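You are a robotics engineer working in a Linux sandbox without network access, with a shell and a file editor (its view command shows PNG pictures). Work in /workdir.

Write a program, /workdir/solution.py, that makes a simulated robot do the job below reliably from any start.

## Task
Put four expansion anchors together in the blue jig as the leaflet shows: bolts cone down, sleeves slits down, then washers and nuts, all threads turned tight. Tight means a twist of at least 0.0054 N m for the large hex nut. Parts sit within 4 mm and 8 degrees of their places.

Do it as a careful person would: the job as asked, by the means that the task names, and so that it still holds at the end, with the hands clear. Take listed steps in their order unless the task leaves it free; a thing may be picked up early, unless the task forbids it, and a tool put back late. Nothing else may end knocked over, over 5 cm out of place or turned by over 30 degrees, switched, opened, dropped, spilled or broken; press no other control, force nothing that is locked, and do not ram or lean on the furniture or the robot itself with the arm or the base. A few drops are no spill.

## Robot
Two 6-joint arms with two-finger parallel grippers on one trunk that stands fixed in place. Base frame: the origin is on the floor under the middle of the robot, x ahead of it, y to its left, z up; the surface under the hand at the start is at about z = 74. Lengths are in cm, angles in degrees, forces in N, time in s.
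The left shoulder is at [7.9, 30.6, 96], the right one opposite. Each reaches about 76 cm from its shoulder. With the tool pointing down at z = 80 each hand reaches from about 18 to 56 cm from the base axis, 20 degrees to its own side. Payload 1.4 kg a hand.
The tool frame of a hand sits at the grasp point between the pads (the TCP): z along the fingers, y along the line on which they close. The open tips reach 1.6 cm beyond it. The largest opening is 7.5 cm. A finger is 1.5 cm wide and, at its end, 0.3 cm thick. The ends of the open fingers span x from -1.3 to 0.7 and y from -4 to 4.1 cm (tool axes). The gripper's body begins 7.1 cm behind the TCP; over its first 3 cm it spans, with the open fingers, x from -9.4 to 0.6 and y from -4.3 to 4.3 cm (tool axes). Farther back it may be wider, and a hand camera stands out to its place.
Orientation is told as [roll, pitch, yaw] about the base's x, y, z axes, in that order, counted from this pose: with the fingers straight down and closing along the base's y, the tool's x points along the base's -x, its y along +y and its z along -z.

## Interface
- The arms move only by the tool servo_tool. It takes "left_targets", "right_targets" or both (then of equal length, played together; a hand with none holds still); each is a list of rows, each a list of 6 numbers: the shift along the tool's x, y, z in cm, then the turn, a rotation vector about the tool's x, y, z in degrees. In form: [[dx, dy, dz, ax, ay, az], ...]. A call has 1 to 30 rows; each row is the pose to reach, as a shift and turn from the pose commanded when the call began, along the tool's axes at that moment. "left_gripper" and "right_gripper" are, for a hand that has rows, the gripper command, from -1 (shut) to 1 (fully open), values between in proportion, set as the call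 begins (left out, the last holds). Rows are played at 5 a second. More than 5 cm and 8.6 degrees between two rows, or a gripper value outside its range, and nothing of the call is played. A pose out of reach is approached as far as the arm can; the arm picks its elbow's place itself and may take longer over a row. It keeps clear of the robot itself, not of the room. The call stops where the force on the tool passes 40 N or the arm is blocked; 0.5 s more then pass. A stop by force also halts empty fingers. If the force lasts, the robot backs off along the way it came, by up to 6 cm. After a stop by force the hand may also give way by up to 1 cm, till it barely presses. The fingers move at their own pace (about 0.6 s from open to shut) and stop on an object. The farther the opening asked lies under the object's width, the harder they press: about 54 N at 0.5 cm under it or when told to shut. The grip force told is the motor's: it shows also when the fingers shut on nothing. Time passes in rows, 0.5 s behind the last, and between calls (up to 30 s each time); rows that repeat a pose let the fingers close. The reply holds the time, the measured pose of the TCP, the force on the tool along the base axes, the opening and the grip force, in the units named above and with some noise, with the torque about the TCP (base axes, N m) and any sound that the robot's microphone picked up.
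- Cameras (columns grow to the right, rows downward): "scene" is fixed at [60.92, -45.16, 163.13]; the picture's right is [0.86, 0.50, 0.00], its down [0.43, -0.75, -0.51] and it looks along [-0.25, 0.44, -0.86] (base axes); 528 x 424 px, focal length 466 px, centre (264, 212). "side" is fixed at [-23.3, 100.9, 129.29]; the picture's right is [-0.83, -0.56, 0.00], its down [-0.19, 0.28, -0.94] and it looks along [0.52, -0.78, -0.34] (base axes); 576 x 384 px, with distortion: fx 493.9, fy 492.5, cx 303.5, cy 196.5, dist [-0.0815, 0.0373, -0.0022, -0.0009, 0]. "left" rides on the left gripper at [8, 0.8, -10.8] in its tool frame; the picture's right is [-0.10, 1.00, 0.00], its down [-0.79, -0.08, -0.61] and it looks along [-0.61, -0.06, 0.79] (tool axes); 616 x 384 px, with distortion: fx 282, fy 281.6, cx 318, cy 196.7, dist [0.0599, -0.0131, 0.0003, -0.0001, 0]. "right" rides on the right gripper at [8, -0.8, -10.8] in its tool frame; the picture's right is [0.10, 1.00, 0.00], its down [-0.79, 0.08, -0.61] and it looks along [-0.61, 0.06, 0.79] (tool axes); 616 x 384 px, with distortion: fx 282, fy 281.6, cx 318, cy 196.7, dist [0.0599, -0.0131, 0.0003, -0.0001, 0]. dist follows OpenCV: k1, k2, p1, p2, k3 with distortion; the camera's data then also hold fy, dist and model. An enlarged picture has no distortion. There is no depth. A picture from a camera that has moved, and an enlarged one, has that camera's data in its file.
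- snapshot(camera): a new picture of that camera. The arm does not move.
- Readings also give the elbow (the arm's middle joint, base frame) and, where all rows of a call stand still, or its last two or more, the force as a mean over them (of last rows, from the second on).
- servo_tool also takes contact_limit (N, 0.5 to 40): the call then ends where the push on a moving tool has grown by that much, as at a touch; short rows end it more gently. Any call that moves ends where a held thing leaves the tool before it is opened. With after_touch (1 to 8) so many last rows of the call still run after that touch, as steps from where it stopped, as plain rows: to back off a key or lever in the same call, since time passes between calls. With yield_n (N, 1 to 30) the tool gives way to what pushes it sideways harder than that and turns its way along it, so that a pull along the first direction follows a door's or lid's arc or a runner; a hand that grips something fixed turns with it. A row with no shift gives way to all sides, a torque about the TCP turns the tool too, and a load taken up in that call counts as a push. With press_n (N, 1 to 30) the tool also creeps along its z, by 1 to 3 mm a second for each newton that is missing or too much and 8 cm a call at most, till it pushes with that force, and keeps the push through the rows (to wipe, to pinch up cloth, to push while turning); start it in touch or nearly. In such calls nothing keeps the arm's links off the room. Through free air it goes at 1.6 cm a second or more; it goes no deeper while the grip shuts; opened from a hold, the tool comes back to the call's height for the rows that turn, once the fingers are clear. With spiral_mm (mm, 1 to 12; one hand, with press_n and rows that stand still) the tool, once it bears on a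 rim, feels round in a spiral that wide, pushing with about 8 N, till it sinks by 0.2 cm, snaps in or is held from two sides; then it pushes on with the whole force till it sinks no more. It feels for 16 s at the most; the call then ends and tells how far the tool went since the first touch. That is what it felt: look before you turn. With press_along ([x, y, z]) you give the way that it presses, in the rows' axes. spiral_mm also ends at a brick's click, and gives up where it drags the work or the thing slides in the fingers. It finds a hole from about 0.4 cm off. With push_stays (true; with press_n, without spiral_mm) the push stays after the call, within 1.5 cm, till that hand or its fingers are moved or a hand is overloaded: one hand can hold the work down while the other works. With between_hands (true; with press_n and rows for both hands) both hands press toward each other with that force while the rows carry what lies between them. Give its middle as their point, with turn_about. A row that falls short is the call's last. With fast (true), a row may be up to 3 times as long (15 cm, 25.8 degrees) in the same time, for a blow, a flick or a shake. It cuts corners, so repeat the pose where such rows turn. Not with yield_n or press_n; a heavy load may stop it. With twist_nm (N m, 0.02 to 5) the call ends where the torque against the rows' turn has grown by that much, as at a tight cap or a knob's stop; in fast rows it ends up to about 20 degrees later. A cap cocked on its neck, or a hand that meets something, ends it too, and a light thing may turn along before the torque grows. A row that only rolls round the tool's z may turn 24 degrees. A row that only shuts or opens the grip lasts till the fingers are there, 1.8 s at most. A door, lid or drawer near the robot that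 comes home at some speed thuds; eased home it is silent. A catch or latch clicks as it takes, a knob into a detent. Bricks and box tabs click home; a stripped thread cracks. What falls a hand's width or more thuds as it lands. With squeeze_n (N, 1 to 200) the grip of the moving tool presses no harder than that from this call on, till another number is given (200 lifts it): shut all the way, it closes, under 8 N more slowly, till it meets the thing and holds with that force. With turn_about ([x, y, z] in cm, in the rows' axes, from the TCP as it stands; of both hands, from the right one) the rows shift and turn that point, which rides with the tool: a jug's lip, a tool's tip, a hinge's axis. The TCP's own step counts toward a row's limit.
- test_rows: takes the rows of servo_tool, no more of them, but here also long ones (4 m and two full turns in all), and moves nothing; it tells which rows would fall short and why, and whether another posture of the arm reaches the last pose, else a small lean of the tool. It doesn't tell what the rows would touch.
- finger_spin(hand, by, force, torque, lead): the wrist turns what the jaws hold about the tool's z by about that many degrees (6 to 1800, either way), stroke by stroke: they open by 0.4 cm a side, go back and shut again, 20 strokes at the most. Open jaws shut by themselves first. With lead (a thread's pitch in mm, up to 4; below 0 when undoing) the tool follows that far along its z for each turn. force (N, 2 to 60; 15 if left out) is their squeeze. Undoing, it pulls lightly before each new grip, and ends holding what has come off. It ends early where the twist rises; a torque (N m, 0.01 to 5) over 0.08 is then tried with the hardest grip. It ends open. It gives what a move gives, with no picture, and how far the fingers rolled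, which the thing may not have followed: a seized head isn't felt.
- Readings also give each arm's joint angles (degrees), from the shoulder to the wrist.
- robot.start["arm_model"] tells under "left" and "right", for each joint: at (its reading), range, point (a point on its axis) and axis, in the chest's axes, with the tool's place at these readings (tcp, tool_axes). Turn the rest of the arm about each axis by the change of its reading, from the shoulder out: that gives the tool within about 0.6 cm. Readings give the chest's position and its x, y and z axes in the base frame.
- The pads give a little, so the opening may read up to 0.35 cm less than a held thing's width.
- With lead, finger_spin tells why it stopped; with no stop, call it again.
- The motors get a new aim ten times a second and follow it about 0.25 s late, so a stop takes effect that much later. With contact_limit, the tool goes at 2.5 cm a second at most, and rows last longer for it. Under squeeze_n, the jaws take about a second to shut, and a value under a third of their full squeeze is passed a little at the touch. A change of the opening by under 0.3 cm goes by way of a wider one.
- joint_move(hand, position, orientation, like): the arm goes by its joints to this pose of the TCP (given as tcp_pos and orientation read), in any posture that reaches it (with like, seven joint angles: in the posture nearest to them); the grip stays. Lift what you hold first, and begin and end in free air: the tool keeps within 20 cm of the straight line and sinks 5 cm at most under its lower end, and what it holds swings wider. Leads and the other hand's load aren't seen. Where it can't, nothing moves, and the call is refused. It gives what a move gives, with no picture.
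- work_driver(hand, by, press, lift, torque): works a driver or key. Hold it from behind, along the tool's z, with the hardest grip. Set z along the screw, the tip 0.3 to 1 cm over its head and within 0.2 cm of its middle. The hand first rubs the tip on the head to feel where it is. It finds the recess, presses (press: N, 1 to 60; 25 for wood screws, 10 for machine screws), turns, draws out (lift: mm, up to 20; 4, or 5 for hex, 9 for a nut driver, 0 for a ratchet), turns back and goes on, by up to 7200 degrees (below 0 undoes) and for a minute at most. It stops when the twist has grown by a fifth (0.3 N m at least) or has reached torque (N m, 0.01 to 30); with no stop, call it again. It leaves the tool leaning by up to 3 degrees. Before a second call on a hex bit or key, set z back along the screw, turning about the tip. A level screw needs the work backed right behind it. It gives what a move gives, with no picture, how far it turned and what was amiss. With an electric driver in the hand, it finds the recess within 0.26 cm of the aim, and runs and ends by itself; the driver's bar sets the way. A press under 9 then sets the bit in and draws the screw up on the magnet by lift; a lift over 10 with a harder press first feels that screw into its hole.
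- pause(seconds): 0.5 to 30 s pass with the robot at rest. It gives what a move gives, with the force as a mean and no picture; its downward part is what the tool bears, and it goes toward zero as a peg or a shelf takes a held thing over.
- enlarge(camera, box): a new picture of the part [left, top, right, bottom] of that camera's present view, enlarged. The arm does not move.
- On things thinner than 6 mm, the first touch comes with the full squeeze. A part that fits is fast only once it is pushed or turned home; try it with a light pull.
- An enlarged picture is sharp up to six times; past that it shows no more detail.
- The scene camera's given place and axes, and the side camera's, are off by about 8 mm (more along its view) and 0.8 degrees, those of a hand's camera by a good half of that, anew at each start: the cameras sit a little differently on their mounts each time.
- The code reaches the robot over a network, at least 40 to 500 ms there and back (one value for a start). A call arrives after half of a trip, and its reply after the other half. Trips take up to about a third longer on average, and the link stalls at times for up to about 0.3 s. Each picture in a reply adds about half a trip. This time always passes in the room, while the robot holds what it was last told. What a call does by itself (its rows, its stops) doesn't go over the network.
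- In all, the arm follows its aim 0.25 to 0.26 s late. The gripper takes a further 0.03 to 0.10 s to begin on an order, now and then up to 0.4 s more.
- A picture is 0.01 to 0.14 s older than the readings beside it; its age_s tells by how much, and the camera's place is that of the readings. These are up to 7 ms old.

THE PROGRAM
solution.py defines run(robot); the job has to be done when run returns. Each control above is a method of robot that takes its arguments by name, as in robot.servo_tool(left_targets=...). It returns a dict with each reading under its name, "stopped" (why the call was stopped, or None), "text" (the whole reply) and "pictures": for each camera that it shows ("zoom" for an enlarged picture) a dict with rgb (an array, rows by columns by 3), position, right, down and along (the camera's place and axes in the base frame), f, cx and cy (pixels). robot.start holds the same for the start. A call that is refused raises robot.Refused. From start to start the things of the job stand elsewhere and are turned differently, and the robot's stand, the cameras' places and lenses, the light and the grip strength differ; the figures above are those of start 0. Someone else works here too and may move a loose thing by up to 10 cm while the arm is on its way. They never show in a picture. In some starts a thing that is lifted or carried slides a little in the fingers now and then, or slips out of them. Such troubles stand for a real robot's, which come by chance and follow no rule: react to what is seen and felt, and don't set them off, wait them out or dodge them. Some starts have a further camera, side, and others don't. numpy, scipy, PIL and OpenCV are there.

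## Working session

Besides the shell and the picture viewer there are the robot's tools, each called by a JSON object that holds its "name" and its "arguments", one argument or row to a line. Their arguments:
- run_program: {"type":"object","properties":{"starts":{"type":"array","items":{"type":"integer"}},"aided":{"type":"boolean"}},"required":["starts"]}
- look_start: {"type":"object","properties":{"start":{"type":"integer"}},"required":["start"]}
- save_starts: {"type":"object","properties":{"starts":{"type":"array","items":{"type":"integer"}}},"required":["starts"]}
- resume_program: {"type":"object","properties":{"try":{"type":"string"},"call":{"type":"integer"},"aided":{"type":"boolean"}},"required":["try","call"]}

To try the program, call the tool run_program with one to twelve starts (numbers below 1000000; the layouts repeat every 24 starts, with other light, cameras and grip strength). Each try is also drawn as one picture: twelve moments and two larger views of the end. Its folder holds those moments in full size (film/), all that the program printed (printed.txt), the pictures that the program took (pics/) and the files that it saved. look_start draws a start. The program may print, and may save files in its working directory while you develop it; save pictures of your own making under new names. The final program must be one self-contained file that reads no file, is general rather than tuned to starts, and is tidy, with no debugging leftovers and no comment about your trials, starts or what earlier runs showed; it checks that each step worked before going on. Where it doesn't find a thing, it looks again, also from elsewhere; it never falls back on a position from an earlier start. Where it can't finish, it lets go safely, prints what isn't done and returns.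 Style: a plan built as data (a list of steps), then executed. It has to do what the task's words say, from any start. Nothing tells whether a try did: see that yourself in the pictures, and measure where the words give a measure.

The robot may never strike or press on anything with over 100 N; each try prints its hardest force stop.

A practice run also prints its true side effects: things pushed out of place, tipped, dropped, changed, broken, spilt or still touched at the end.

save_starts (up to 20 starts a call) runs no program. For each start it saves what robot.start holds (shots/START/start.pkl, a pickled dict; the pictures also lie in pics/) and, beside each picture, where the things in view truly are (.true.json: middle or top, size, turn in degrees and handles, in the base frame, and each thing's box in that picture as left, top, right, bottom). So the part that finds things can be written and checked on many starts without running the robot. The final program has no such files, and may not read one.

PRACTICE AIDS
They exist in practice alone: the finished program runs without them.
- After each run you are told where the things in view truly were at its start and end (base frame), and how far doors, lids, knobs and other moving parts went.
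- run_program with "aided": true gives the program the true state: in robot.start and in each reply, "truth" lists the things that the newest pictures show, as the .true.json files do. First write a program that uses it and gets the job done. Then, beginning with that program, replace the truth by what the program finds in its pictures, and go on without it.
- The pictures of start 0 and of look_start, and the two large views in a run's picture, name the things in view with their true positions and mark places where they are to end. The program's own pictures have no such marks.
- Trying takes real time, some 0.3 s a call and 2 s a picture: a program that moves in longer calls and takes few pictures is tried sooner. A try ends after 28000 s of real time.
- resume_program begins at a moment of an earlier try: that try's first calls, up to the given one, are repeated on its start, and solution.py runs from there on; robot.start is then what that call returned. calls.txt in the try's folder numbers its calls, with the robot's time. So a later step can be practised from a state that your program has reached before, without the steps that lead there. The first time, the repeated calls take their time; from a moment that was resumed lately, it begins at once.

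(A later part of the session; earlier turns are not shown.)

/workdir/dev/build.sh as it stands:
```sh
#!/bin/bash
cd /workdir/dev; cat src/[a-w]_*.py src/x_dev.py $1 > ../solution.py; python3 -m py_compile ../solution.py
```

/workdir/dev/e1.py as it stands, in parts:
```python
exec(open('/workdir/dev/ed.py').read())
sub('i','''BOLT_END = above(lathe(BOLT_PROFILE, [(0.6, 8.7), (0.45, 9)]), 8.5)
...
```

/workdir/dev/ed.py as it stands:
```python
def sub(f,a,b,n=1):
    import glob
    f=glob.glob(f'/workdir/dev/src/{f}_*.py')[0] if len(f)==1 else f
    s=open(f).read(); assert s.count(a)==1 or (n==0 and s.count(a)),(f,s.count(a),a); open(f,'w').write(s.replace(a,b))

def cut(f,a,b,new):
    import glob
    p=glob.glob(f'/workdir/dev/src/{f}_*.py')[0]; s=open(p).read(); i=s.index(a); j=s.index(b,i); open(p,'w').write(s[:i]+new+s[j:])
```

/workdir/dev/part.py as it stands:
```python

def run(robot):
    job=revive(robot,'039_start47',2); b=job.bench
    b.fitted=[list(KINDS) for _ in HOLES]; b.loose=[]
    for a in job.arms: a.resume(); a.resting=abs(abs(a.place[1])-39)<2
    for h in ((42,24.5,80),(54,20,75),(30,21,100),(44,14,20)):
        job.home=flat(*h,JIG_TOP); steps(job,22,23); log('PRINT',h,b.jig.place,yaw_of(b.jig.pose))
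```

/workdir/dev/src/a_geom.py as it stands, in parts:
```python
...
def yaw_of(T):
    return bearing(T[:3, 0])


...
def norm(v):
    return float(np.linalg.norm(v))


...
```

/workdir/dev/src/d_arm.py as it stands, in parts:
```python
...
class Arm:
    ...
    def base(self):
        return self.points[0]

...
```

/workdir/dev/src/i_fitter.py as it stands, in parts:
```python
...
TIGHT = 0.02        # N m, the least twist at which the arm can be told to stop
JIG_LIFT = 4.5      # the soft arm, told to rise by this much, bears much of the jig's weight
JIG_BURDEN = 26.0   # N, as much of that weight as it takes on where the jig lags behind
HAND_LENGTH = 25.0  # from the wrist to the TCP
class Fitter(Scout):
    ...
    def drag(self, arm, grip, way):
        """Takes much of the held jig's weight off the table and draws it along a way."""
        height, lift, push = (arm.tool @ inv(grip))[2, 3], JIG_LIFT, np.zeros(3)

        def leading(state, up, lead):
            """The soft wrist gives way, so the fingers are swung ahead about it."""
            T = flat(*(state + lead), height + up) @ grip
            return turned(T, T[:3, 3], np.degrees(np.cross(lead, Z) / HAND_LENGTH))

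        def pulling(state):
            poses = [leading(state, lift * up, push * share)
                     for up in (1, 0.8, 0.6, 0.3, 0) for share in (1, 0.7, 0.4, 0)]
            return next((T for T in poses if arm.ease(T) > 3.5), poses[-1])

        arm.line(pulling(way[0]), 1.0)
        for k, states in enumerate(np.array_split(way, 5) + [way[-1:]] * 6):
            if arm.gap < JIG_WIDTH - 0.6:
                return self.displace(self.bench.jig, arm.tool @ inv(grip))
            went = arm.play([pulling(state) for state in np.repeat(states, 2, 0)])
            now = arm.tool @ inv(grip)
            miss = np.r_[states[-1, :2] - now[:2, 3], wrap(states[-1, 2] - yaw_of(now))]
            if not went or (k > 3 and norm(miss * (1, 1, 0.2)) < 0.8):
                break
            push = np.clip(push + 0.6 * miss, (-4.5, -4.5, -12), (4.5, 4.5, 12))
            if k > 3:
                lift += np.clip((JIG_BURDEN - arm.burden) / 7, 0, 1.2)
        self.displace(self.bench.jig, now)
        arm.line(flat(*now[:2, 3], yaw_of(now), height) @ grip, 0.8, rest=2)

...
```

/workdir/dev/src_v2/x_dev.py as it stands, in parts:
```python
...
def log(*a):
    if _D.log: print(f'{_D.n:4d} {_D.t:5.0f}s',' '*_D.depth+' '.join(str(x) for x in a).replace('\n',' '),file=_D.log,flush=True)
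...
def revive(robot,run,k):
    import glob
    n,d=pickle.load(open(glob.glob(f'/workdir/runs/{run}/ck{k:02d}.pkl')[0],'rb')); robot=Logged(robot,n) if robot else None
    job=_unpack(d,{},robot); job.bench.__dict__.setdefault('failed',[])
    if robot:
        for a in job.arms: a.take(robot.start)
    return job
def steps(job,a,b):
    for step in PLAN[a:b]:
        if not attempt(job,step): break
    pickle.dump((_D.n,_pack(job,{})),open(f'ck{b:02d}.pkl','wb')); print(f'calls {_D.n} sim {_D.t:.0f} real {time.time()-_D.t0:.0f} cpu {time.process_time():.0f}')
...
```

```bash
cd /workdir; r=$(ls runs | tail -1); grep "drag\|fly\|PRINT\|servo\|grip" runs/$r/log.txt | cut -c1-140
```

```text
 107     0s  fly left [29.33 -1.47 86.7 ]h-88l-0 7.50
 114  1328s  grip 0.0 -> 4.99 at [29.37 -1.82 77.84] lag [-0.21  0.19 -0.48]
 115  1330s  . line<drag 6 to [29.33 -1.47 82.35] off [ 0.03 -0.25 -4.24] 0.7deg F [  2.2  -2.2 -18.4] g4.99  
 116  1333s  . drag<slide 12 to [29.65  4.42 82.35] off [-0.35 -3.35 -4.19] 7.1deg F [ -1.1  -9.2 -13. ] g4.99  
 117  1336s  . drag<slide 12 to [30.25 13.5  82.35] off [-0.64 -2.67 -4.  ] 7.7deg F [  1.9  -1.7 -28.6] g4.99  
 118  1339s  . drag<slide 12 to [33.24 19.24 82.35] off [-2.17 -1.95 -3.89] 8.3deg F [ -2.2  -2.8 -24.7] g4.99  
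 119  1342s  . drag<slide 12 to [39.35 22.58 82.35] off [-4.21 -1.88 -3.85] 11.1deg F [ -6.2  -5.9 -18. ] g4.99  
 120  1345s  . drag<slide 10 to [45.23 25.44 82.35] off [-6.34 -2.58 -3.87] 14.8deg F [ -8.6  -8.4 -11.5] g4.99  
 121  1346s  . drag<slide 2 to [46.58 25.8  83.55] off [-5.48 -1.78 -5.1 ] 14.5deg F [ -6.1  -1.4 -18.9] g4.99  
 122  1347s  . drag<slide 2 to [46.57 25.46 84.56] off [-5.45 -1.47 -6.02] 14.1deg F [ -4.3  -1.3 -24.9] g4.99  
 123  1348s  . drag<slide 2 to [46.57 25.14 84.72] off [-5.44 -1.2  -6.16] 13.9deg F [ -4.4   1.  -24.1] g4.99  
 124  1350s  . drag<slide 2 to [46.57 24.85 84.99] off [-5.   -0.99 -6.48] 12.8deg F [ -2.1  -0.8 -32. ] g4.99  
 125  1353s  . line<drag 14 to [41.56 23.85 77.85] off [-0.11 -0.24  0.26] 1.4deg F [-3.4  0.8  5.3] g4.99  
 126  1355s  grip 7.5 -> 7.48 at [41.43 23.64 78.14] lag [-0.21  0.19 -0.48]
 128  1358s PRINT calls 128 sim 1358 real 69 cpu 1
 128  1358s PRINT (42, 24.5, 80) [41.25 23.32 77.4 ] 80.65379923014606
 128  1358s  fly left [41.17 22.86 86.7 ]h81l-0 7.50
 136  1374s  grip 0.0 -> 4.96 at [41.21 22.9  77.97] lag [-0.35  0.25 -0.41]
 137  1376s  . line<drag 6 to [41.17 22.86 82.47] off [-0.06  0.05 -4.17] 0.3deg F [  4.4  -2.1 -23.3] g4.96  
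 138  1380s  . drag<slide 12 to [44.37 22.03 82.47] off [-2.79  0.74 -4.05] 5.8deg F [ -2.3   0.  -19.1] g4.96  
 139  1383s  . drag<slide 12 to [49.89 20.59 82.47] off [-7.48  1.92 -3.97] 16.7deg F [-10.1   3.4 -11.4] g4.96  
 140  1386s  . drag<slide 12 to [55.45 18.98 82.47] off [-9.53  2.48 -4.1 ] 21.8deg F [-12.3   3.3  -5.8] g4.96  
 141  1389s  . drag<slide 12 to [57.1  17.87 82.47] off [-10.9    3.48  -4.09] 25.1deg F [-14.5   6.2  -4.5] g4.96  
 142  1392s  . drag<slide 10 to [58.47 16.63 82.47] off [-9.48  3.52 -4.16] 22.9deg F [-12.5   5.3  -4.3] g4.96  
 143  1393s  . drag<slide 2 to [58.46 16.26 83.67] off [-8.48  3.5  -5.34] 20.8deg F [-12.7   3.1  -7.5] g4.96  
 144  1394s  . drag<slide 2 to [58.45 16.13 84.87] off [-6.95  3.18 -6.5 ] 18.5deg F [-10.6   3.8 -14.7] g4.96  
 145  1395s  . drag<slide 2 to [58.45 16.26 86.07] off [-5.93  2.89 -7.68] 17.0deg F [ -4.2   0.9 -18.1] g4.96  
 146  1396s  . drag<slide 2 to [58.44 16.5  87.2 ] off [-5.63  2.64 -8.79] 16.8deg F [ -6.3   2.4 -21.2] g4.96  
 147  1397s  . drag<slide 2 to [58.44 16.74 87.88] off [-5.38  2.41 -9.46] 16.4deg F [ -5.8   1.4 -24.1] g4.96  
 148  1398s  . drag<slide 2 to [58.44 16.97 88.15] off [-5.3   2.24 -9.7 ] 16.0deg F [ -5.7   2.  -23.9] g4.96  
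 149  1403s  . line<drag 17 to [53.12 19.22 77.97] off [-0.47  0.3  -0.14] 0.9deg F [-2.1  0.1  1.7] g4.96  
 150  1404s  grip 7.5 -> 7.50 at [52.77 19.28 77.67] lag [-0.35  0.25 -0.41]
 152  1406s PRINT calls 152 sim 1406 real 166 cpu 2
 152  1406s PRINT (54, 20, 75) [52.63 20.04 77.4 ] 82.87715745704054
 152  1406s  fly left [52.57 19.59 86.7 ]h83l-0 7.50
 159  1417s  grip 0.0 -> 4.97 at [52.54 19.56 77.76] lag [-0.29  0.23 -0.48]
 160  1418s  . line<drag 6 to [52.57 19.59 82.25] off [-0.13  0.01 -4.24] 0.5deg F [  2.   -0.9 -14.4] g4.97  
 161  1422s  . drag<slide 12 to [50.16 19.69 82.25] off [ 1.65 -0.   -4.03] 3.4deg F [  8.1  -2.3 -13.6] g4.97  
 162  1425s  . drag<slide 12 to [46.26 19.81 82.25] off [ 2.43  0.24 -3.99] 5.1deg F [  8.6  -2.4 -18. ] g4.97  
 163  1428s  . drag<slide 12 to [40.58 19.86 82.25] off [ 2.16  0.92 -4.  ] 5.4deg F [  8.   -0.6 -21.5] g4.97  
 164  1431s  . drag<slide 12 to [33.66 19.68 82.25] off [ 1.02  1.41 -3.84] 5.0deg F [  4.4   0.1 -28.1] g4.97  
 165  1434s  . drag<slide 10 to [28.66 19.44 82.25] off [-1.54  2.21 -3.66] 6.4deg F [  2.3  -1.4 -35.7] g4.97  
 166  1435s  . drag<slide 2 to [30.45 18.77 82.25] off [-2.77  2.59 -3.78] 8.5deg F [  0.1  -0.6 -33.5] g4.97  
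 167  1436s  . drag<slide 2 to [31.9  18.27 82.25] off [-3.97  3.   -3.86] 11.0deg F [ -1.9   2.2 -24.4] g4.97  
 168  1437s  . drag<slide 2 to [33.2  17.83 82.48] off [-5.21  3.4  -4.07] 13.7deg F [ -3.    3.2 -22.5] g4.97  
 169  1438s  . drag<slide 2 to [33.15 18.35 82.98] off [-4.48  2.9  -4.52] 11.6deg F [ -0.9   0.8 -33.8] g4.97  
 170  1439s  . drag<slide 2 to [33.23 18.05 82.98] off [-4.52  3.03 -4.55] 12.1deg F [ -0.1  -0.3 -33.1] g4.97  
 171  1440s  . drag<slide 2 to [33.23 17.82 82.98] off [-4.43  3.12 -4.54] 12.1deg F [  0.9  -0.1 -32.3] g4.97  
 172  1444s  . line<drag 12 to [28.79 20.95 77.75] off [-0.19  0.19  0.37] 0.7deg F [-5.3  0.1 13.4] g4.97  
 173  1446s  grip 7.5 -> 7.49 at [28.57 21.13 78.17] lag [-0.29  0.23 -0.48]
 175  1448s PRINT calls 175 sim 1448 real 249 cpu 3
 175  1448s PRINT (30, 21, 100) [28.36 21.76 77.4 ] 100.6483376596138
 175  1448s  fly left [28.44 21.31 86.7 ]h101l-0 7.50
 182  1459s  grip 0.0 -> 5.00 at [28.5  21.36 77.9 ] lag [-0.37  0.23 -0.42]
 183  1460s  . line<drag 6 to [28.44 21.31 82.4 ] off [-2.77  1.75 -3.25] 7.3deg F [  1.5   0.  -32. ] g5.00  
 184  1464s  . drag<slide 12 to [32.18 19.37 82.4 ] off [-2.07  2.16 -3.83] 6.3deg F [ -0.9   1.9 -31.5] g5.00  
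 185  1467s  . drag<slide 12 to [37.94 15.81 82.4 ] off [-2.82  3.41 -4.06] 10.1deg F [ -4.1   4.  -20.8] g5.00  
 186  1470s  . drag<slide 12 to [42.14 12.97 82.4 ] off [-3.4   3.7  -4.11] 10.8deg F [ -2.9   5.4 -17.1] g5.00  
 187  1473s  . drag<slide 12 to [44.84 11.36 82.4 ] off [-4.34  3.98 -4.14] 13.6deg F [ -6.5   5.  -12.9] g5.00  
 188  1476s  . drag<slide 10 to [47.35 10.14 82.4 ] off [-4.69  3.77 -4.26] 13.7deg F [ -9.6   5.8 -10.8] g5.00  
 189  1477s  . drag<slide 2 to [47.9 10.1 83.6] off [-5.01  3.67 -5.4 ] 13.9deg F [ -7.1   4.9 -17.6] g5.00  
 190  1480s  . line<drag 13 to [42.89 13.77 77.9 ] off [-0.27  0.21  0.03] 0.1deg F [2.9 0.  0.9] g5.00  
 191  1482s  grip 7.5 -> 7.49 at [42.6  14.03 77.94] lag [-0.37  0.23 -0.42]
 193  1485s PRINT calls 193 sim 1485 real 321 cpu 3
 193  1485s PRINT (44, 14, 20) [42.78 14.16 77.4 ] 20.077111492517417
```

```bash
cd /workdir && python3 - <<'E'
exec(open('dev/ed.py').read())
sub('i','''JIG_LIFT = 4.5      # the soft arm, told to rise by this much, bears much of the jig's weight
''','''JIG_LIFT = 5.4      # the soft arm, told to rise by this much at a reach of 40, bears much of the jig's weight
''')
sub('i','''            poses = [leading(state, lift * up, push * share)
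''','''            softness = (norm(state[:2] - arm.base[:2]) / 40) ** 1.25
            poses = [leading(state, lift * softness * up, push * share)
''')
sub('i','''                lift += np.clip((JIG_BURDEN - arm.burden) / 7, 0, 1.2)
''','''                lift += np.clip((JIG_BURDEN - arm.burden) / 8, 0, 1.0)
''')
E
bash dev/build.sh part.py
```

```text
(no output)
```

{"name": "resume_program", "arguments": {
  "try": "037_start47",
  "call": 657
}}

```text
start 47: the program ran to its end; ended at 1473 s after 75 calls; force stops 0; side effects: none; picture: runs/044_start47/film.png
truly, at the start (base frame, cm): blue anchor jig middle [42.6, 24.5, 75.7], turned 81.0 degrees; large cone bolt middle [39.1, 49.0, 76.0], turned 0.0 degrees; long slit sleeve middle [51.8, -1.1, 77.7], turned -90.0 degrees; large washer middle [45.8, -1.1, 75.4], turned -90.0 degrees; large cone bolt middle [43.7, 49.0, 76.0], turned -180.0 degrees; long slit sleeve middle [51.8, -5.7, 77.7], turned -70.0 degrees; large washer middle [45.8, -5.7, 75.4], turned -90.0 degrees; large cone bolt middle [47.9, 49.0, 76.0], turned 0.0 degrees; long slit sleeve middle [51.8, -10.3, 77.7], turned -50.0 degrees; large washer middle [45.8, -10.3, 75.4], turned -90.0 degrees; large cone bolt middle [52.3, 49.0, 76.0], turned 0.0 degrees; long slit sleeve middle [51.8, -14.9, 77.7], turned -30.0 degrees; large washer middle [45.8, -14.9, 75.4], turned -90.0 degrees; large hex nut middle [30.7, 23.9, 74.5], turned 8.0 degrees; large hex nut middle [55.9, 5.5, 74.5], turned 117.0 degrees; large hex nut middle [43.7, 4.5, 74.5], turned 9.0 degrees
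truly, at the end (base frame, cm): blue anchor jig middle [43.6, 14.4, 75.7], turned 20.0 degrees; large cone bolt middle [53.0, 17.9, 79.3], turned -31.0 degrees; long slit sleeve middle [53.0, 17.8, 79.3], turned -10.0 degrees; large washer middle [53.0, 17.9, 82.7], turned -7.0 degrees; large cone bolt middle [46.7, 15.6, 79.3], turned -38.0 degrees; long slit sleeve middle [46.7, 15.5, 79.3], turned 40.0 degrees; large washer middle [46.8, 15.5, 82.7], turned 79.0 degrees; large cone bolt middle [40.6, 13.2, 79.3], turned -40.0 degrees; long slit sleeve middle [40.6, 13.2, 79.3], turned 46.0 degrees; large washer middle [40.6, 13.2, 82.7], turned 4.0 degrees; long slit sleeve middle [34.3, 11.1, 79.3], turned 114.0 degrees; large washer middle [34.4, 11.0, 82.7], turned 15.0 degrees; large hex nut middle [53.0, 17.9, 83.4], turned 93.0 degrees; large hex nut middle [40.6, 13.2, 83.4], turned -156.0 degrees; large hex nut middle [34.3, 11.1, 83.4], turned 179.0 degrees; large hex nut middle [46.7, 15.6, 83.4], turned -88.0 degrees
calls 127 sim 1356 real 84 cpu 1
calls 148 sim 1402 real 181 cpu 2
calls 165 sim 1438 real 246 cpu 3
calls 182 sim 1473 real 321 cpu 3
```

```bash
cd /workdir; r=$(ls runs | tail -1); grep "drag\|PRINT\|servo" runs/$r/log.txt | cut -c1-125; cat > dev/part.py <<'E'

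def run(robot):
    job=revive(robot,'027_start35',1); steps(job,1,2); log('PRINT',job.bench.jig.place,yaw_of(job.bench.jig.pose))
    steps(job,22,23); log('PRINT',job.home[:3,3],yaw_of(job.home),job.bench.jig.place,yaw_of(job.bench.jig.pose))
E
bash dev/build.sh part.py
```

```text
 115  1330s  . line<drag 7 to [29.33 -1.47 83.14] off [ 0.06 -0.29 -5.03] 0.8deg F [  2.   -1.3 -23. ] g5.00  
 116  1333s  . drag<slide 12 to [29.65  4.42 82.41] off [-0.42 -3.13 -4.34] 6.4deg F [ -1.2  -6.9 -20.1] g5.00  
 117  1336s  . drag<slide 12 to [30.28 13.37 81.68] off [-0.33 -3.68 -3.49] 9.5deg F [  0.9  -6.1 -22.5] g5.00  
 118  1339s  . drag<slide 12 to [33.06 19.8  81.58] off [-1.47 -3.04 -3.28] 9.8deg F [ -1.6  -4.6 -15.9] g5.00  
 119  1342s  . drag<slide 12 to [38.86 23.46 82.11] off [-3.59 -2.63 -3.68] 11.5deg F [ -5.5  -6.5 -17.5] g5.00  
 120  1345s  . drag<slide 10 to [44.66 26.25 82.66] off [-5.75 -3.   -4.2 ] 14.6deg F [ -7.9  -7.7 -13.9] g5.00  
 121  1346s  . drag<slide 2 to [46.57 26.37 83.56] off [-5.99 -2.23 -5.13] 15.7deg F [ -8.   -2.  -15.8] g5.00  
 122  1347s  . drag<slide 2 to [46.57 25.96 84.46] off [-5.94 -1.87 -5.94] 15.3deg F [ -6.4  -2.3 -19.7] g5.00  
 123  1348s  . drag<slide 2 to [46.57 25.58 85.16] off [-4.72 -1.51 -6.72] 12.5deg F [ -2.9   0.2 -31.1] g5.00  
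 124  1352s  . line<drag 14 to [41.84 24.06 77.82] off [-0.16 -0.18  0.2 ] 1.3deg F [ 0.2 -0.8  3.1] g5.00  
 127  1356s PRINT calls 127 sim 1356 real 84 cpu 1
 127  1356s PRINT (42, 24.5, 80) [41.49 23.55 77.4 ] 80.93077236086742
 136  1376s  . line<drag 6 to [41.42 23.09 82.64] off [-0.    0.35 -4.43] 0.9deg F [  2.6  -0.7 -24.4] g5.00  
 137  1379s  . drag<slide 12 to [44.9  21.64 83.26] off [-3.08  1.47 -4.85] 7.1deg F [ -3.7   2.2 -19.8] g5.00  
 138  1382s  . drag<slide 12 to [50.96 19.01 84.02] off [-6.35  2.8  -5.58] 15.3deg F [ -9.    3.7 -15.9] g5.00  
 139  1385s  . drag<slide 12 to [56.29 17.09 84.5 ] off [-7.79  3.31 -6.18] 19.6deg F [-10.1   4.  -12.9] g5.00  
 140  1388s  . drag<slide 12 to [57.47 16.54 84.7 ] off [-8.76  3.82 -6.33] 22.5deg F [-12.1   4.  -11.3] g5.00  
 141  1391s  . drag<slide 10 to [58.46 16.11 84.86] off [-7.9   3.58 -6.55] 20.9deg F [-10.7   4.  -12.2] g5.00  
 142  1392s  . drag<slide 2 to [58.45 16.02 86.15] off [-5.98  3.19 -7.89] 17.5deg F [-10.4   3.  -18. ] g5.00  
 143  1393s  . drag<slide 2 to [58.44 16.21 87.44] off [-5.2   2.87 -9.12] 16.2deg F [ -5.3   1.5 -22.3] g5.00  
 144  1394s  . drag<slide 2 to [58.44 16.48 88.04] off [-4.76  2.56 -9.73] 15.0deg F [ -4.7   1.5 -24.6] g5.00  
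 145  1398s  . line<drag 17 to [53.67 19.04 77.9 ] off [-0.36  0.3  -0.15] 0.9deg F [-2.1 -0.4  1.5] g5.00  
 148  1402s PRINT calls 148 sim 1402 real 181 cpu 2
 148  1402s PRINT (54, 20, 75) [53.28 19.58 77.4 ] 83.24645082130601
 156  1415s  . line<drag 9 to [53.23 19.12 84.62] off [-0.78  0.35 -6.35] 2.9deg F [ -1.1  -1.7 -25.4] g4.98  
 157  1419s  . drag<slide 12 to [47.45 19.47 83.62] off [ 0.51  0.65 -5.38] 3.0deg F [  5.3  -2.8 -21.6] g4.98  
 158  1422s  . drag<slide 12 to [40.19 19.5  82.47] off [ 0.65  1.25 -4.15] 3.9deg F [  5.4  -0.9 -22. ] g4.98  
 159  1425s  . drag<slide 12 to [35.03 19.29 81.68] off [ 0.66  1.57 -3.39] 4.7deg F [  3.9   0.6 -23.4] g4.98  
 160  1428s  . drag<slide 12 to [31.96 19.07 81.23] off [ 0.94  1.74 -2.91] 5.4deg F [  6.1   0.7 -22.2] g4.98  
 161  1431s  . drag<slide 10 to [29.28 18.97 80.86] off [ 1.01  1.72 -2.51] 5.8deg F [  6.7   0.2 -24. ] g4.98  
 162  1433s  . line<drag 7 to [30.29 20.69 77.77] off [0.17 0.13 0.38] 1.0deg F [-2.1 -0.3  8.5] g4.98  
 165  1438s PRINT calls 165 sim 1438 real 246 cpu 3
 165  1438s PRINT (30, 21, 100) [30.3  21.67 77.4 ] 100.46583475896342
 173  1450s  . line<drag 5 to [30.39 21.21 81.12] off [-0.72  0.45 -2.87] 2.2deg F [  3.2  -3.3 -28.5] g4.99  
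 174  1453s  . drag<slide 12 to [33.82 19.32 81.74] off [-2.25  2.44 -3.33] 8.0deg F [ -3.8   3.2 -22.4] g5.01  
 175  1456s  . drag<slide 12 to [39.34 15.66 82.51] off [-2.31  3.45 -4.13] 9.9deg F [ -5.2   5.1 -20.8] g5.01  
 176  1459s  . drag<slide 12 to [42.75 12.92 83.06] off [-2.53  3.67 -4.75] 10.3deg F [ -5.1   5.2 -20.6] g5.01  
 177  1462s  . drag<slide 12 to [44.61 11.36 83.36] off [-3.16  3.97 -5.01] 11.8deg F [ -5.    5.9 -17.9] g5.01  
 178  1465s  . drag<slide 10 to [46.39 10.15 83.62] off [-3.52  3.79 -5.31] 12.2deg F [ -5.    5.1 -17. ] g5.01  
 179  1468s  . line<drag 12 to [42.86 13.94 78.01] off [-0.2   0.25 -0.01] 0.3deg F [ 2.2 -1.4  1.3] g5.01  
 182  1473s PRINT calls 182 sim 1473 real 321 cpu 3
 182  1473s PRINT (44, 14, 20) [42.92 14.48 77.4 ] 19.91696035071632
```

{"name": "resume_program", "arguments": {
  "try": "027_start35",
  "call": 61
}}

```text
start 35: the program ran to its end; ended at 343 s after 93 calls; force stops 0; side effects: none; picture: runs/045_start35/film.png
truly, at the start (base frame, cm): blue anchor jig middle [50.7, 8.2, 75.7], turned 78.0 degrees; large cone bolt middle [43.9, 37.7, 76.0], turned -7.0 degrees; long slit sleeve middle [56.8, -11.1, 77.7], turned -90.0 degrees; large washer middle [50.8, -11.1, 75.4], turned -90.0 degrees; large cone bolt middle [48.4, 37.2, 76.0], turned 173.0 degrees; long slit sleeve middle [56.8, -15.7, 77.7], turned -70.0 degrees; large washer middle [50.8, -15.7, 75.4], turned -90.0 degrees; large cone bolt middle [52.6, 36.7, 76.0], turned -7.0 degrees; long slit sleeve middle [56.8, -20.3, 77.7], turned -50.0 degrees; large washer middle [50.8, -20.3, 75.4], turned -90.0 degrees; large cone bolt middle [57.0, 36.1, 76.0], turned -7.0 degrees; long slit sleeve middle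 [56.8, -24.9, 77.7], turned -30.0 degrees; large washer middle [50.8, -24.9, 75.4], turned -90.0 degrees; large hex nut middle [30.9, 3.9, 74.5], turned -122.0 degrees; large hex nut middle [35.6, -14.4, 74.5], turned 101.0 degrees; large hex nut middle [38.4, 12.6, 74.5], turned 92.0 degrees
truly, at the end (base frame, cm): blue anchor jig middle [49.2, 8.2, 75.7], turned 77.0 degrees; large cone bolt middle [43.9, 37.7, 76.0], turned -7.0 degrees; long slit sleeve middle [56.8, -11.1, 77.7], turned -90.0 degrees; large washer middle [50.8, -11.1, 75.4], turned -90.0 degrees; large cone bolt middle [48.4, 37.2, 76.0], turned 173.0 degrees; long slit sleeve middle [56.8, -15.7, 77.7], turned -70.0 degrees; large washer middle [50.8, -15.7, 75.4], turned -90.0 degrees; large cone bolt middle [52.6, 36.7, 76.0], turned -7.0 degrees; long slit sleeve middle [56.8, -20.3, 77.7], turned -50.0 degrees; large washer middle [50.8, -20.3, 75.4], turned -90.0 degrees; large cone bolt middle [57.0, 36.1, 76.0], turned -7.0 degrees; long slit sleeve middle [56.8, -24.9, 77.7], turned -30.0 degrees; large washer middle [50.8, -24.9, 75.4], turned -90.0 degrees; large hex nut middle [29.1, 24.0, 74.5], turned -164.0 degrees; large hex nut middle [35.6, -14.4, 74.5], turned 101.0 degrees; large hex nut middle [33.3, 29.9, 74.5], turned 90.0 degrees
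calls 131 sim 290 real 236 cpu 6
calls 154 sim 342 real 306 cpu 7
```

```bash
cd /workdir; r=$(ls runs | tail -1); grep "drag\|PRINT\|servo" runs/$r/log.txt | cut -c1-125
```

```text
 106   232s  . line<drag 9 to [51.95  7.71 83.84] off [-0.66  0.12 -6.92] 3.7deg F [  1.4   0.1 -20.4] g4.99  
 107   236s  . drag<slide 12 to [46.24  8.4  82.89] off [ 0.52  0.29 -6.3 ] 0.9deg F [  2.1  -0.3 -18.8] g4.99  
 108   239s  . drag<slide 12 to [39.07  9.05 81.81] off [-0.22  0.55 -5.19] 2.3deg F [  4.9   0.2 -23.1] g4.99  
 109   242s  . drag<slide 12 to [34.46  6.67 81.36] off [-1.87  1.76 -4.76] 5.6deg F [ -2.    2.4 -26.3] g4.99  
 110   245s  . drag<slide 12 to [32.58  0.72 81.61] off [-2.2   2.95 -4.99] 7.9deg F [ -0.3   1.7 -25.4] g4.99  
 111   248s  . drag<slide 10 to [30.75 -4.62 81.92] off [-1.67  4.24 -5.32] 10.4deg F [  1.    3.7 -21.7] g4.99  
 112   250s  . drag<slide 2 to [30.7  -5.8  82.46] off [-2.01  4.87 -5.83] 12.3deg F [ -0.3   3.6 -23.1] g4.99  
 113   251s  . drag<slide 2 to [30.88 -6.65 82.83] off [-2.27  5.3  -6.21] 13.5deg F [  0.3   3.2 -22.1] g4.99  
 114   252s  . drag<slide 2 to [31.11 -6.89 83.32] off [-2.52  5.33 -6.68] 13.9deg F [  0.6   2.5 -22.7] g4.99  
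 115   253s  . drag<slide 2 to [31.35 -6.89 83.74] off [-2.79  5.29 -7.08] 14.1deg F [ -0.2   2.3 -26.2] g4.99  
 116   255s  . drag<slide 2 to [31.61 -6.89 83.74] off [-3.    5.04 -6.99] 14.0deg F [ -0.2   0.6 -24.5] g4.99  
 117   258s  . line<drag 14 to [28.62 -1.86 76.48] off [-0.07  0.24 -0.09] 1.5deg F [ 3.4 -1.8  3. ] g4.99  
 131   290s PRINT calls 131 sim 290 real 236 cpu 6
 131   290s PRINT [28.97 -1.58 77.4 ] 90.53682995298858
 140   312s  . line<drag 7 to [28.96 -0.96 81.79] off [-0.5   0.51 -4.99] 1.7deg F [  1.9  -3.3 -25.1] g5.01  
 141   315s  . drag<slide 12 to [33.61  3.18 81.76] off [-2.6   0.55 -4.86] 5.6deg F [ -0.8  -1.  -21.3] g5.01  
 142   318s  . drag<slide 12 to [40.71  7.83 81.94] off [-3.85  0.89 -5.08] 8.1deg F [ -2.3   0.1 -26.1] g5.01  
 143   322s  . drag<slide 12 to [47.01  9.35 82.49] off [-5.06  1.37 -5.52] 11.9deg F [ -4.4   0.5 -20.9] g5.01  
 144   325s  . drag<slide 12 to [52.56  7.68 83.25] off [-5.62  1.62 -6.3 ] 13.8deg F [ -9.1   3.9 -16.2] g5.01  
 145   328s  . drag<slide 10 to [56.45  6.32 83.9 ] off [-5.89  1.92 -6.78] 15.6deg F [ -6.3   2.6 -14.3] g5.01  
 146   329s  . drag<slide 2 to [56.45  6.02 83.52] off [-5.88  2.19 -6.4 ] 16.0deg F [ -8.1   3.1 -12.8] g5.01  
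 147   330s  . drag<slide 2 to [56.46  5.73 84.61] off [-5.89  2.46 -7.44] 16.4deg F [ -5.6   2.3 -16.5] g5.01  
 148   332s  . drag<slide 2 to [56.46  5.46 83.41] off [-5.94  2.72 -6.3 ] 16.5deg F [ -8.2   2.3 -10.9] g5.01  
 149   333s  . drag<slide 2 to [56.47  5.19 84.23] off [-5.78  2.77 -7.09] 16.7deg F [ -7.3   4.2 -14.2] g5.01  
 150   334s  . drag<slide 2 to [56.47  5.05 85.04] off [-5.34  2.75 -7.86] 16.5deg F [ -6.7   3.4 -16.4] g5.01  
 151   338s  . line<drag 15 to [51.17  7.78 76.55] off [-0.52  0.3   0.23] 1.2deg F [-2.5  1.7  2. ] g5.01  
 154   342s PRINT calls 154 sim 342 real 306 cpu 7
 154   342s PRINT [51.81  7.11 77.4 ] 76.3953797735023 [50.37  7.41 77.4 ] 76.76408794514931
```

```bash
cd /workdir && ls dev/src && cat dev/src/[a-w]_*.py > solution.py && python3 -m py_compile solution.py && awk 'length>120' solution.py | wc -l && wc -l solution.py && cp solution.py dev/final_v2.py && diff dev/final_v1.py dev/final_v2.py; grep -n "open(\|pickle\|np.load\|imwrite\|truth" solution.py
```

```text
a_geom.py
b_view.py
c_shapes.py
d_arm.py
e_find.py
f_bench.py
g_plan.py
h_scout.py
i_fitter.py
j_run.py
x_dev.py
0
2340 solution.py
13a14
> import re
578a580
>         self.burden = -get("ft_force")[2]
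686,689c688,696
<         if reply["stopped"] or "out of reach" in reply["text"]:
<             self.resume()
<             return False
<         return True
---
>         if not reply["stopped"] and "out of reach" not in reply["text"]:
>             return True
>         short = re.search(r"row (\d+):.*?short by ([\d.]+) cm", reply["text"])
>         if short and not reply["stopped"]:
>             self.aim = rows[int(short[1]) - 1]
>             if apart(self.aim, self.told)[0] > float(short[2]) + 2:     # a load holds the arm off its aim
>                 return False
>         self.resume()
>         return False
1734c1741,1743
< JIG_LIFT = 4.5      # the soft arm, told to rise by this much, bears most of the jig's weight
---
> JIG_LIFT = 5.4      # the soft arm, told to rise by this much at a reach of 40, bears much of the jig's weight
> JIG_BURDEN = 26.0   # N, as much of that weight as it takes on where the jig lags behind
> HAND_LENGTH = 25.0  # from the wrist to the TCP
2166,2167c2175,2181
<         """Takes most of the held jig's weight off the table and draws it along a way."""
<         height, push = (arm.tool @ inv(grip))[2, 3], np.zeros(3)
---
>         """Takes much of the held jig's weight off the table and draws it along a way."""
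>         height, lift, push = (arm.tool @ inv(grip))[2, 3], JIG_LIFT, np.zeros(3)
> 
>         def leading(state, up, lead):
>             """The soft wrist gives way, so the fingers are swung ahead about it."""
>             T = flat(*(state + lead), height + up) @ grip
>             return turned(T, T[:3, 3], np.degrees(np.cross(lead, Z) / HAND_LENGTH))
2170,2172c2184,2187
<             poses = [flat(*(state + push * share), height + JIG_LIFT * lift) @ grip
<                      for lift in (1, 0.5, 0) for share in (1, 0.7, 0.4, 0)]
<             return next((T for T in poses if arm.ease(T) > 1.5), poses[-1])
---
>             softness = (norm(state[:2] - arm.base[:2]) / 40) ** 1.25
>             poses = [leading(state, lift * softness * up, push * share)
>                      for up in (1, 0.8, 0.6, 0.3, 0) for share in (1, 0.7, 0.4, 0)]
>             return next((T for T in poses if arm.ease(T) > 3.5), poses[-1])
2174,2175c2189,2190
<         arm.line(shifted(arm.tool, Z * JIG_LIFT), 1.0)
<         for k, states in enumerate(np.array_split(way, 5) + [way[-1:]] * 3):
---
>         arm.line(pulling(way[0]), 1.0)
>         for k, states in enumerate(np.array_split(way, 5) + [way[-1:]] * 6):
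2178c2193
<             arm.play([pulling(state) for state in np.repeat(states, 2, 0)])
---
>             went = arm.play([pulling(state) for state in np.repeat(states, 2, 0)])
2181c2196
<             if k > 3 and norm(miss * (1, 1, 0.2)) < 0.8:
---
>             if not went or (k > 3 and norm(miss * (1, 1, 0.2)) < 0.8):
2183c2198,2200
<             push = np.clip(push + 0.6 * miss, (-3, -3, -12), (3, 3, 12))
---
>             push = np.clip(push + 0.6 * miss, (-4.5, -4.5, -12), (4.5, 4.5, 12))
>             if k > 3:
>                 lift += np.clip((JIG_BURDEN - arm.burden) / 8, 0, 1.0)
```

{"name": "run_program", "arguments": {
  "starts": [71,59]
}}

```text
start 71: the program ran to its end; ended at 1405 s after 742 calls; force stops 0; side effects: none; picture: runs/046_start71/film.png
truly, at the start (base frame, cm): blue anchor jig middle [42.6, 24.5, 75.7], turned 81.0 degrees; large cone bolt middle [39.1, 49.0, 76.0], turned 0.0 degrees; long slit sleeve middle [51.8, -1.1, 77.7], turned -90.0 degrees; large washer middle [45.8, -1.1, 75.4], turned -90.0 degrees; large cone bolt middle [43.7, 49.0, 76.0], turned -180.0 degrees; long slit sleeve middle [51.8, -5.7, 77.7], turned -70.0 degrees; large washer middle [45.8, -5.7, 75.4], turned -90.0 degrees; large cone bolt middle [47.9, 49.0, 76.0], turned 0.0 degrees; long slit sleeve middle [51.8, -10.3, 77.7], turned -50.0 degrees; large washer middle [45.8, -10.3, 75.4], turned -90.0 degrees; large cone bolt middle [52.3, 49.0, 76.0], turned 0.0 degrees; long slit sleeve middle [51.8, -14.9, 77.7], turned -30.0 degrees; large washer middle [45.8, -14.9, 75.4], turned -90.0 degrees; large hex nut middle [30.7, 23.9, 74.5], turned 8.0 degrees; large hex nut middle [55.9, 5.5, 74.5], turned 117.0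 degrees; large hex nut middle [43.7, 4.5, 74.5], turned 9.0 degrees
truly, at the end (base frame, cm): blue anchor jig middle [41.0, 23.5, 75.7], turned 81.0 degrees; large cone bolt middle [42.6, 33.3, 79.3], turned 93.0 degrees; long slit sleeve middle [42.6, 33.3, 79.3], turned 122.0 degrees; large washer middle [42.6, 33.3, 82.7], turned 173.0 degrees; large cone bolt middle [41.5, 26.9, 79.3], turned 2.0 degrees; long slit sleeve middle [41.5, 26.8, 79.3], turned 89.0 degrees; large washer middle [41.6, 26.8, 82.7], turned 128.0 degrees; large cone bolt middle [40.4, 20.3, 79.3], turned 21.0 degrees; long slit sleeve middle [40.5, 20.3, 79.3], turned 131.0 degrees; large washer middle [40.3, 20.3, 82.7], turned 63.0 degrees; large cone bolt middle [39.4, 13.8, 79.3], turned 38.0 degrees; long slit sleeve middle [39.4, 13.8, 79.3], turned -169.0 degrees; large washer middle [39.5, 13.9, 82.7], turned 89.0 degrees; large hex nut middle [42.6, 33.3, 83.4], turned -143.0 degrees; large hex nut middle [40.4, 20.3, 83.4], turned -95.0 degrees; large hex nut middle [39.4, 13.8, 83.4], turned -122.0 degrees
fit sleeve 0: the sleeve does not sit in its place
All four anchors are together and tight.

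start 59: the program ran to its end; ended at 1418 s after 737 calls; force stops 0; side effects: none; picture: runs/046_start59/film.png
truly, at the start (base frame, cm): blue anchor jig middle [50.7, 8.2, 75.7], turned 78.0 degrees; large cone bolt middle [43.9, 37.7, 76.0], turned -7.0 degrees; long slit sleeve middle [56.8, -11.1, 77.7], turned -90.0 degrees; large washer middle [50.8, -11.1, 75.4], turned -90.0 degrees; large cone bolt middle [48.4, 37.2, 76.0], turned 173.0 degrees; long slit sleeve middle [56.8, -15.7, 77.7], turned -70.0 degrees; large washer middle [50.8, -15.7, 75.4], turned -90.0 degrees; large cone bolt middle [52.6, 36.7, 76.0], turned -7.0 degrees; long slit sleeve middle [56.8, -20.3, 77.7], turned -50.0 degrees; large washer middle [50.8, -20.3, 75.4], turned -90.0 degrees; large cone bolt middle [57.0, 36.1, 76.0], turned -7.0 degrees; long slit sleeve middle [56.8, -24.9, 77.7], turned -30.0 degrees; large washer middle [50.8, -24.9, 75.4], turned -90.0 degrees; large hex nut middle [30.9, 3.9, 74.5], turned -122.0 degrees; large hex nut middle [35.6, -14.4, 74.5], turned 101.0 degrees; large hex nut middle [38.4, 12.6, 74.5], turned 92.0 degrees
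truly, at the end (base frame, cm): blue anchor jig middle [48.3, 8.8, 75.7], turned 77.0 degrees; large cone bolt middle [50.5, 18.4, 79.3], turned -28.0 degrees; long slit sleeve middle [50.5, 18.4, 79.3], turned 64.0 degrees; large washer middle [50.5, 18.4, 82.7], turned 66.0 degrees; large cone bolt middle [49.1, 12.0, 79.3], turned 57.0 degrees; long slit sleeve middle [49.1, 12.0, 79.3], turned 176.0 degrees; large washer middle [49.2, 12.0, 82.7], turned -175.0 degrees; large cone bolt middle [47.6, 5.5, 79.3], turned 10.0 degrees; long slit sleeve middle [47.7, 5.6, 79.3], turned 115.0 degrees; large washer middle [47.7, 5.6, 82.7], turned 119.0 degrees; large cone bolt middle [46.2, -0.9, 79.3], turned 3.0 degrees; long slit sleeve middle [46.3, -0.9, 79.3], turned 168.0 degrees; large washer middle [46.3, -0.9, 82.7], turned 67.0 degrees; large hex nut middle [50.5, 18.4, 83.4], turned -24.0 degrees; large hex nut middle [47.6, 5.5, 83.4], turned -60.0 degrees; large hex nut middle [49.1, 12.0, 83.4], turned -100.0 degrees
return jig: the jig did not come along
All four anchors are together and tight.
```

```bash
cd /workdir && cat runs/046_start71/printed.txt; cat runs/046_start59/printed.txt; cat dev/last4.py; python3 dev/last4.py runs/046_start71 runs/046_start59 2>&1 | tail -3
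```

```text
fit sleeve 0: the sleeve does not sit in its place
All four anchors are together and tight.
return jig: the jig did not come along
All four anchors are together and tight.
import sys,glob,cv2,numpy as np
rows=[]
for r in sys.argv[1:]:
    fs=sorted(glob.glob(f'runs/{r}/pics/*_zoom.png'),key=lambda f:int(f.split('/')[-1].split('_')[0]))[-4:]
    rows.append(np.hstack([cv2.resize(cv2.imread(f),(370,230),interpolation=cv2.INTER_AREA) for f in fs]))
cv2.imwrite('dev/m.png',np.vstack(rows))
    return _nx.concatenate(arrs, 1, dtype=dtype, casting=casting)
           ~~~~~~~~~~~~~~~^^^^^^^^^^^^^^^^^^^^^^^^^^^^^^^^^^^^^^^
ValueError: need at least one array to concatenate
```

```bash
cd /workdir && python3 dev/last4.py 046_start71 046_start59 2>&1 | tail -3
```

```text
(no output)
```

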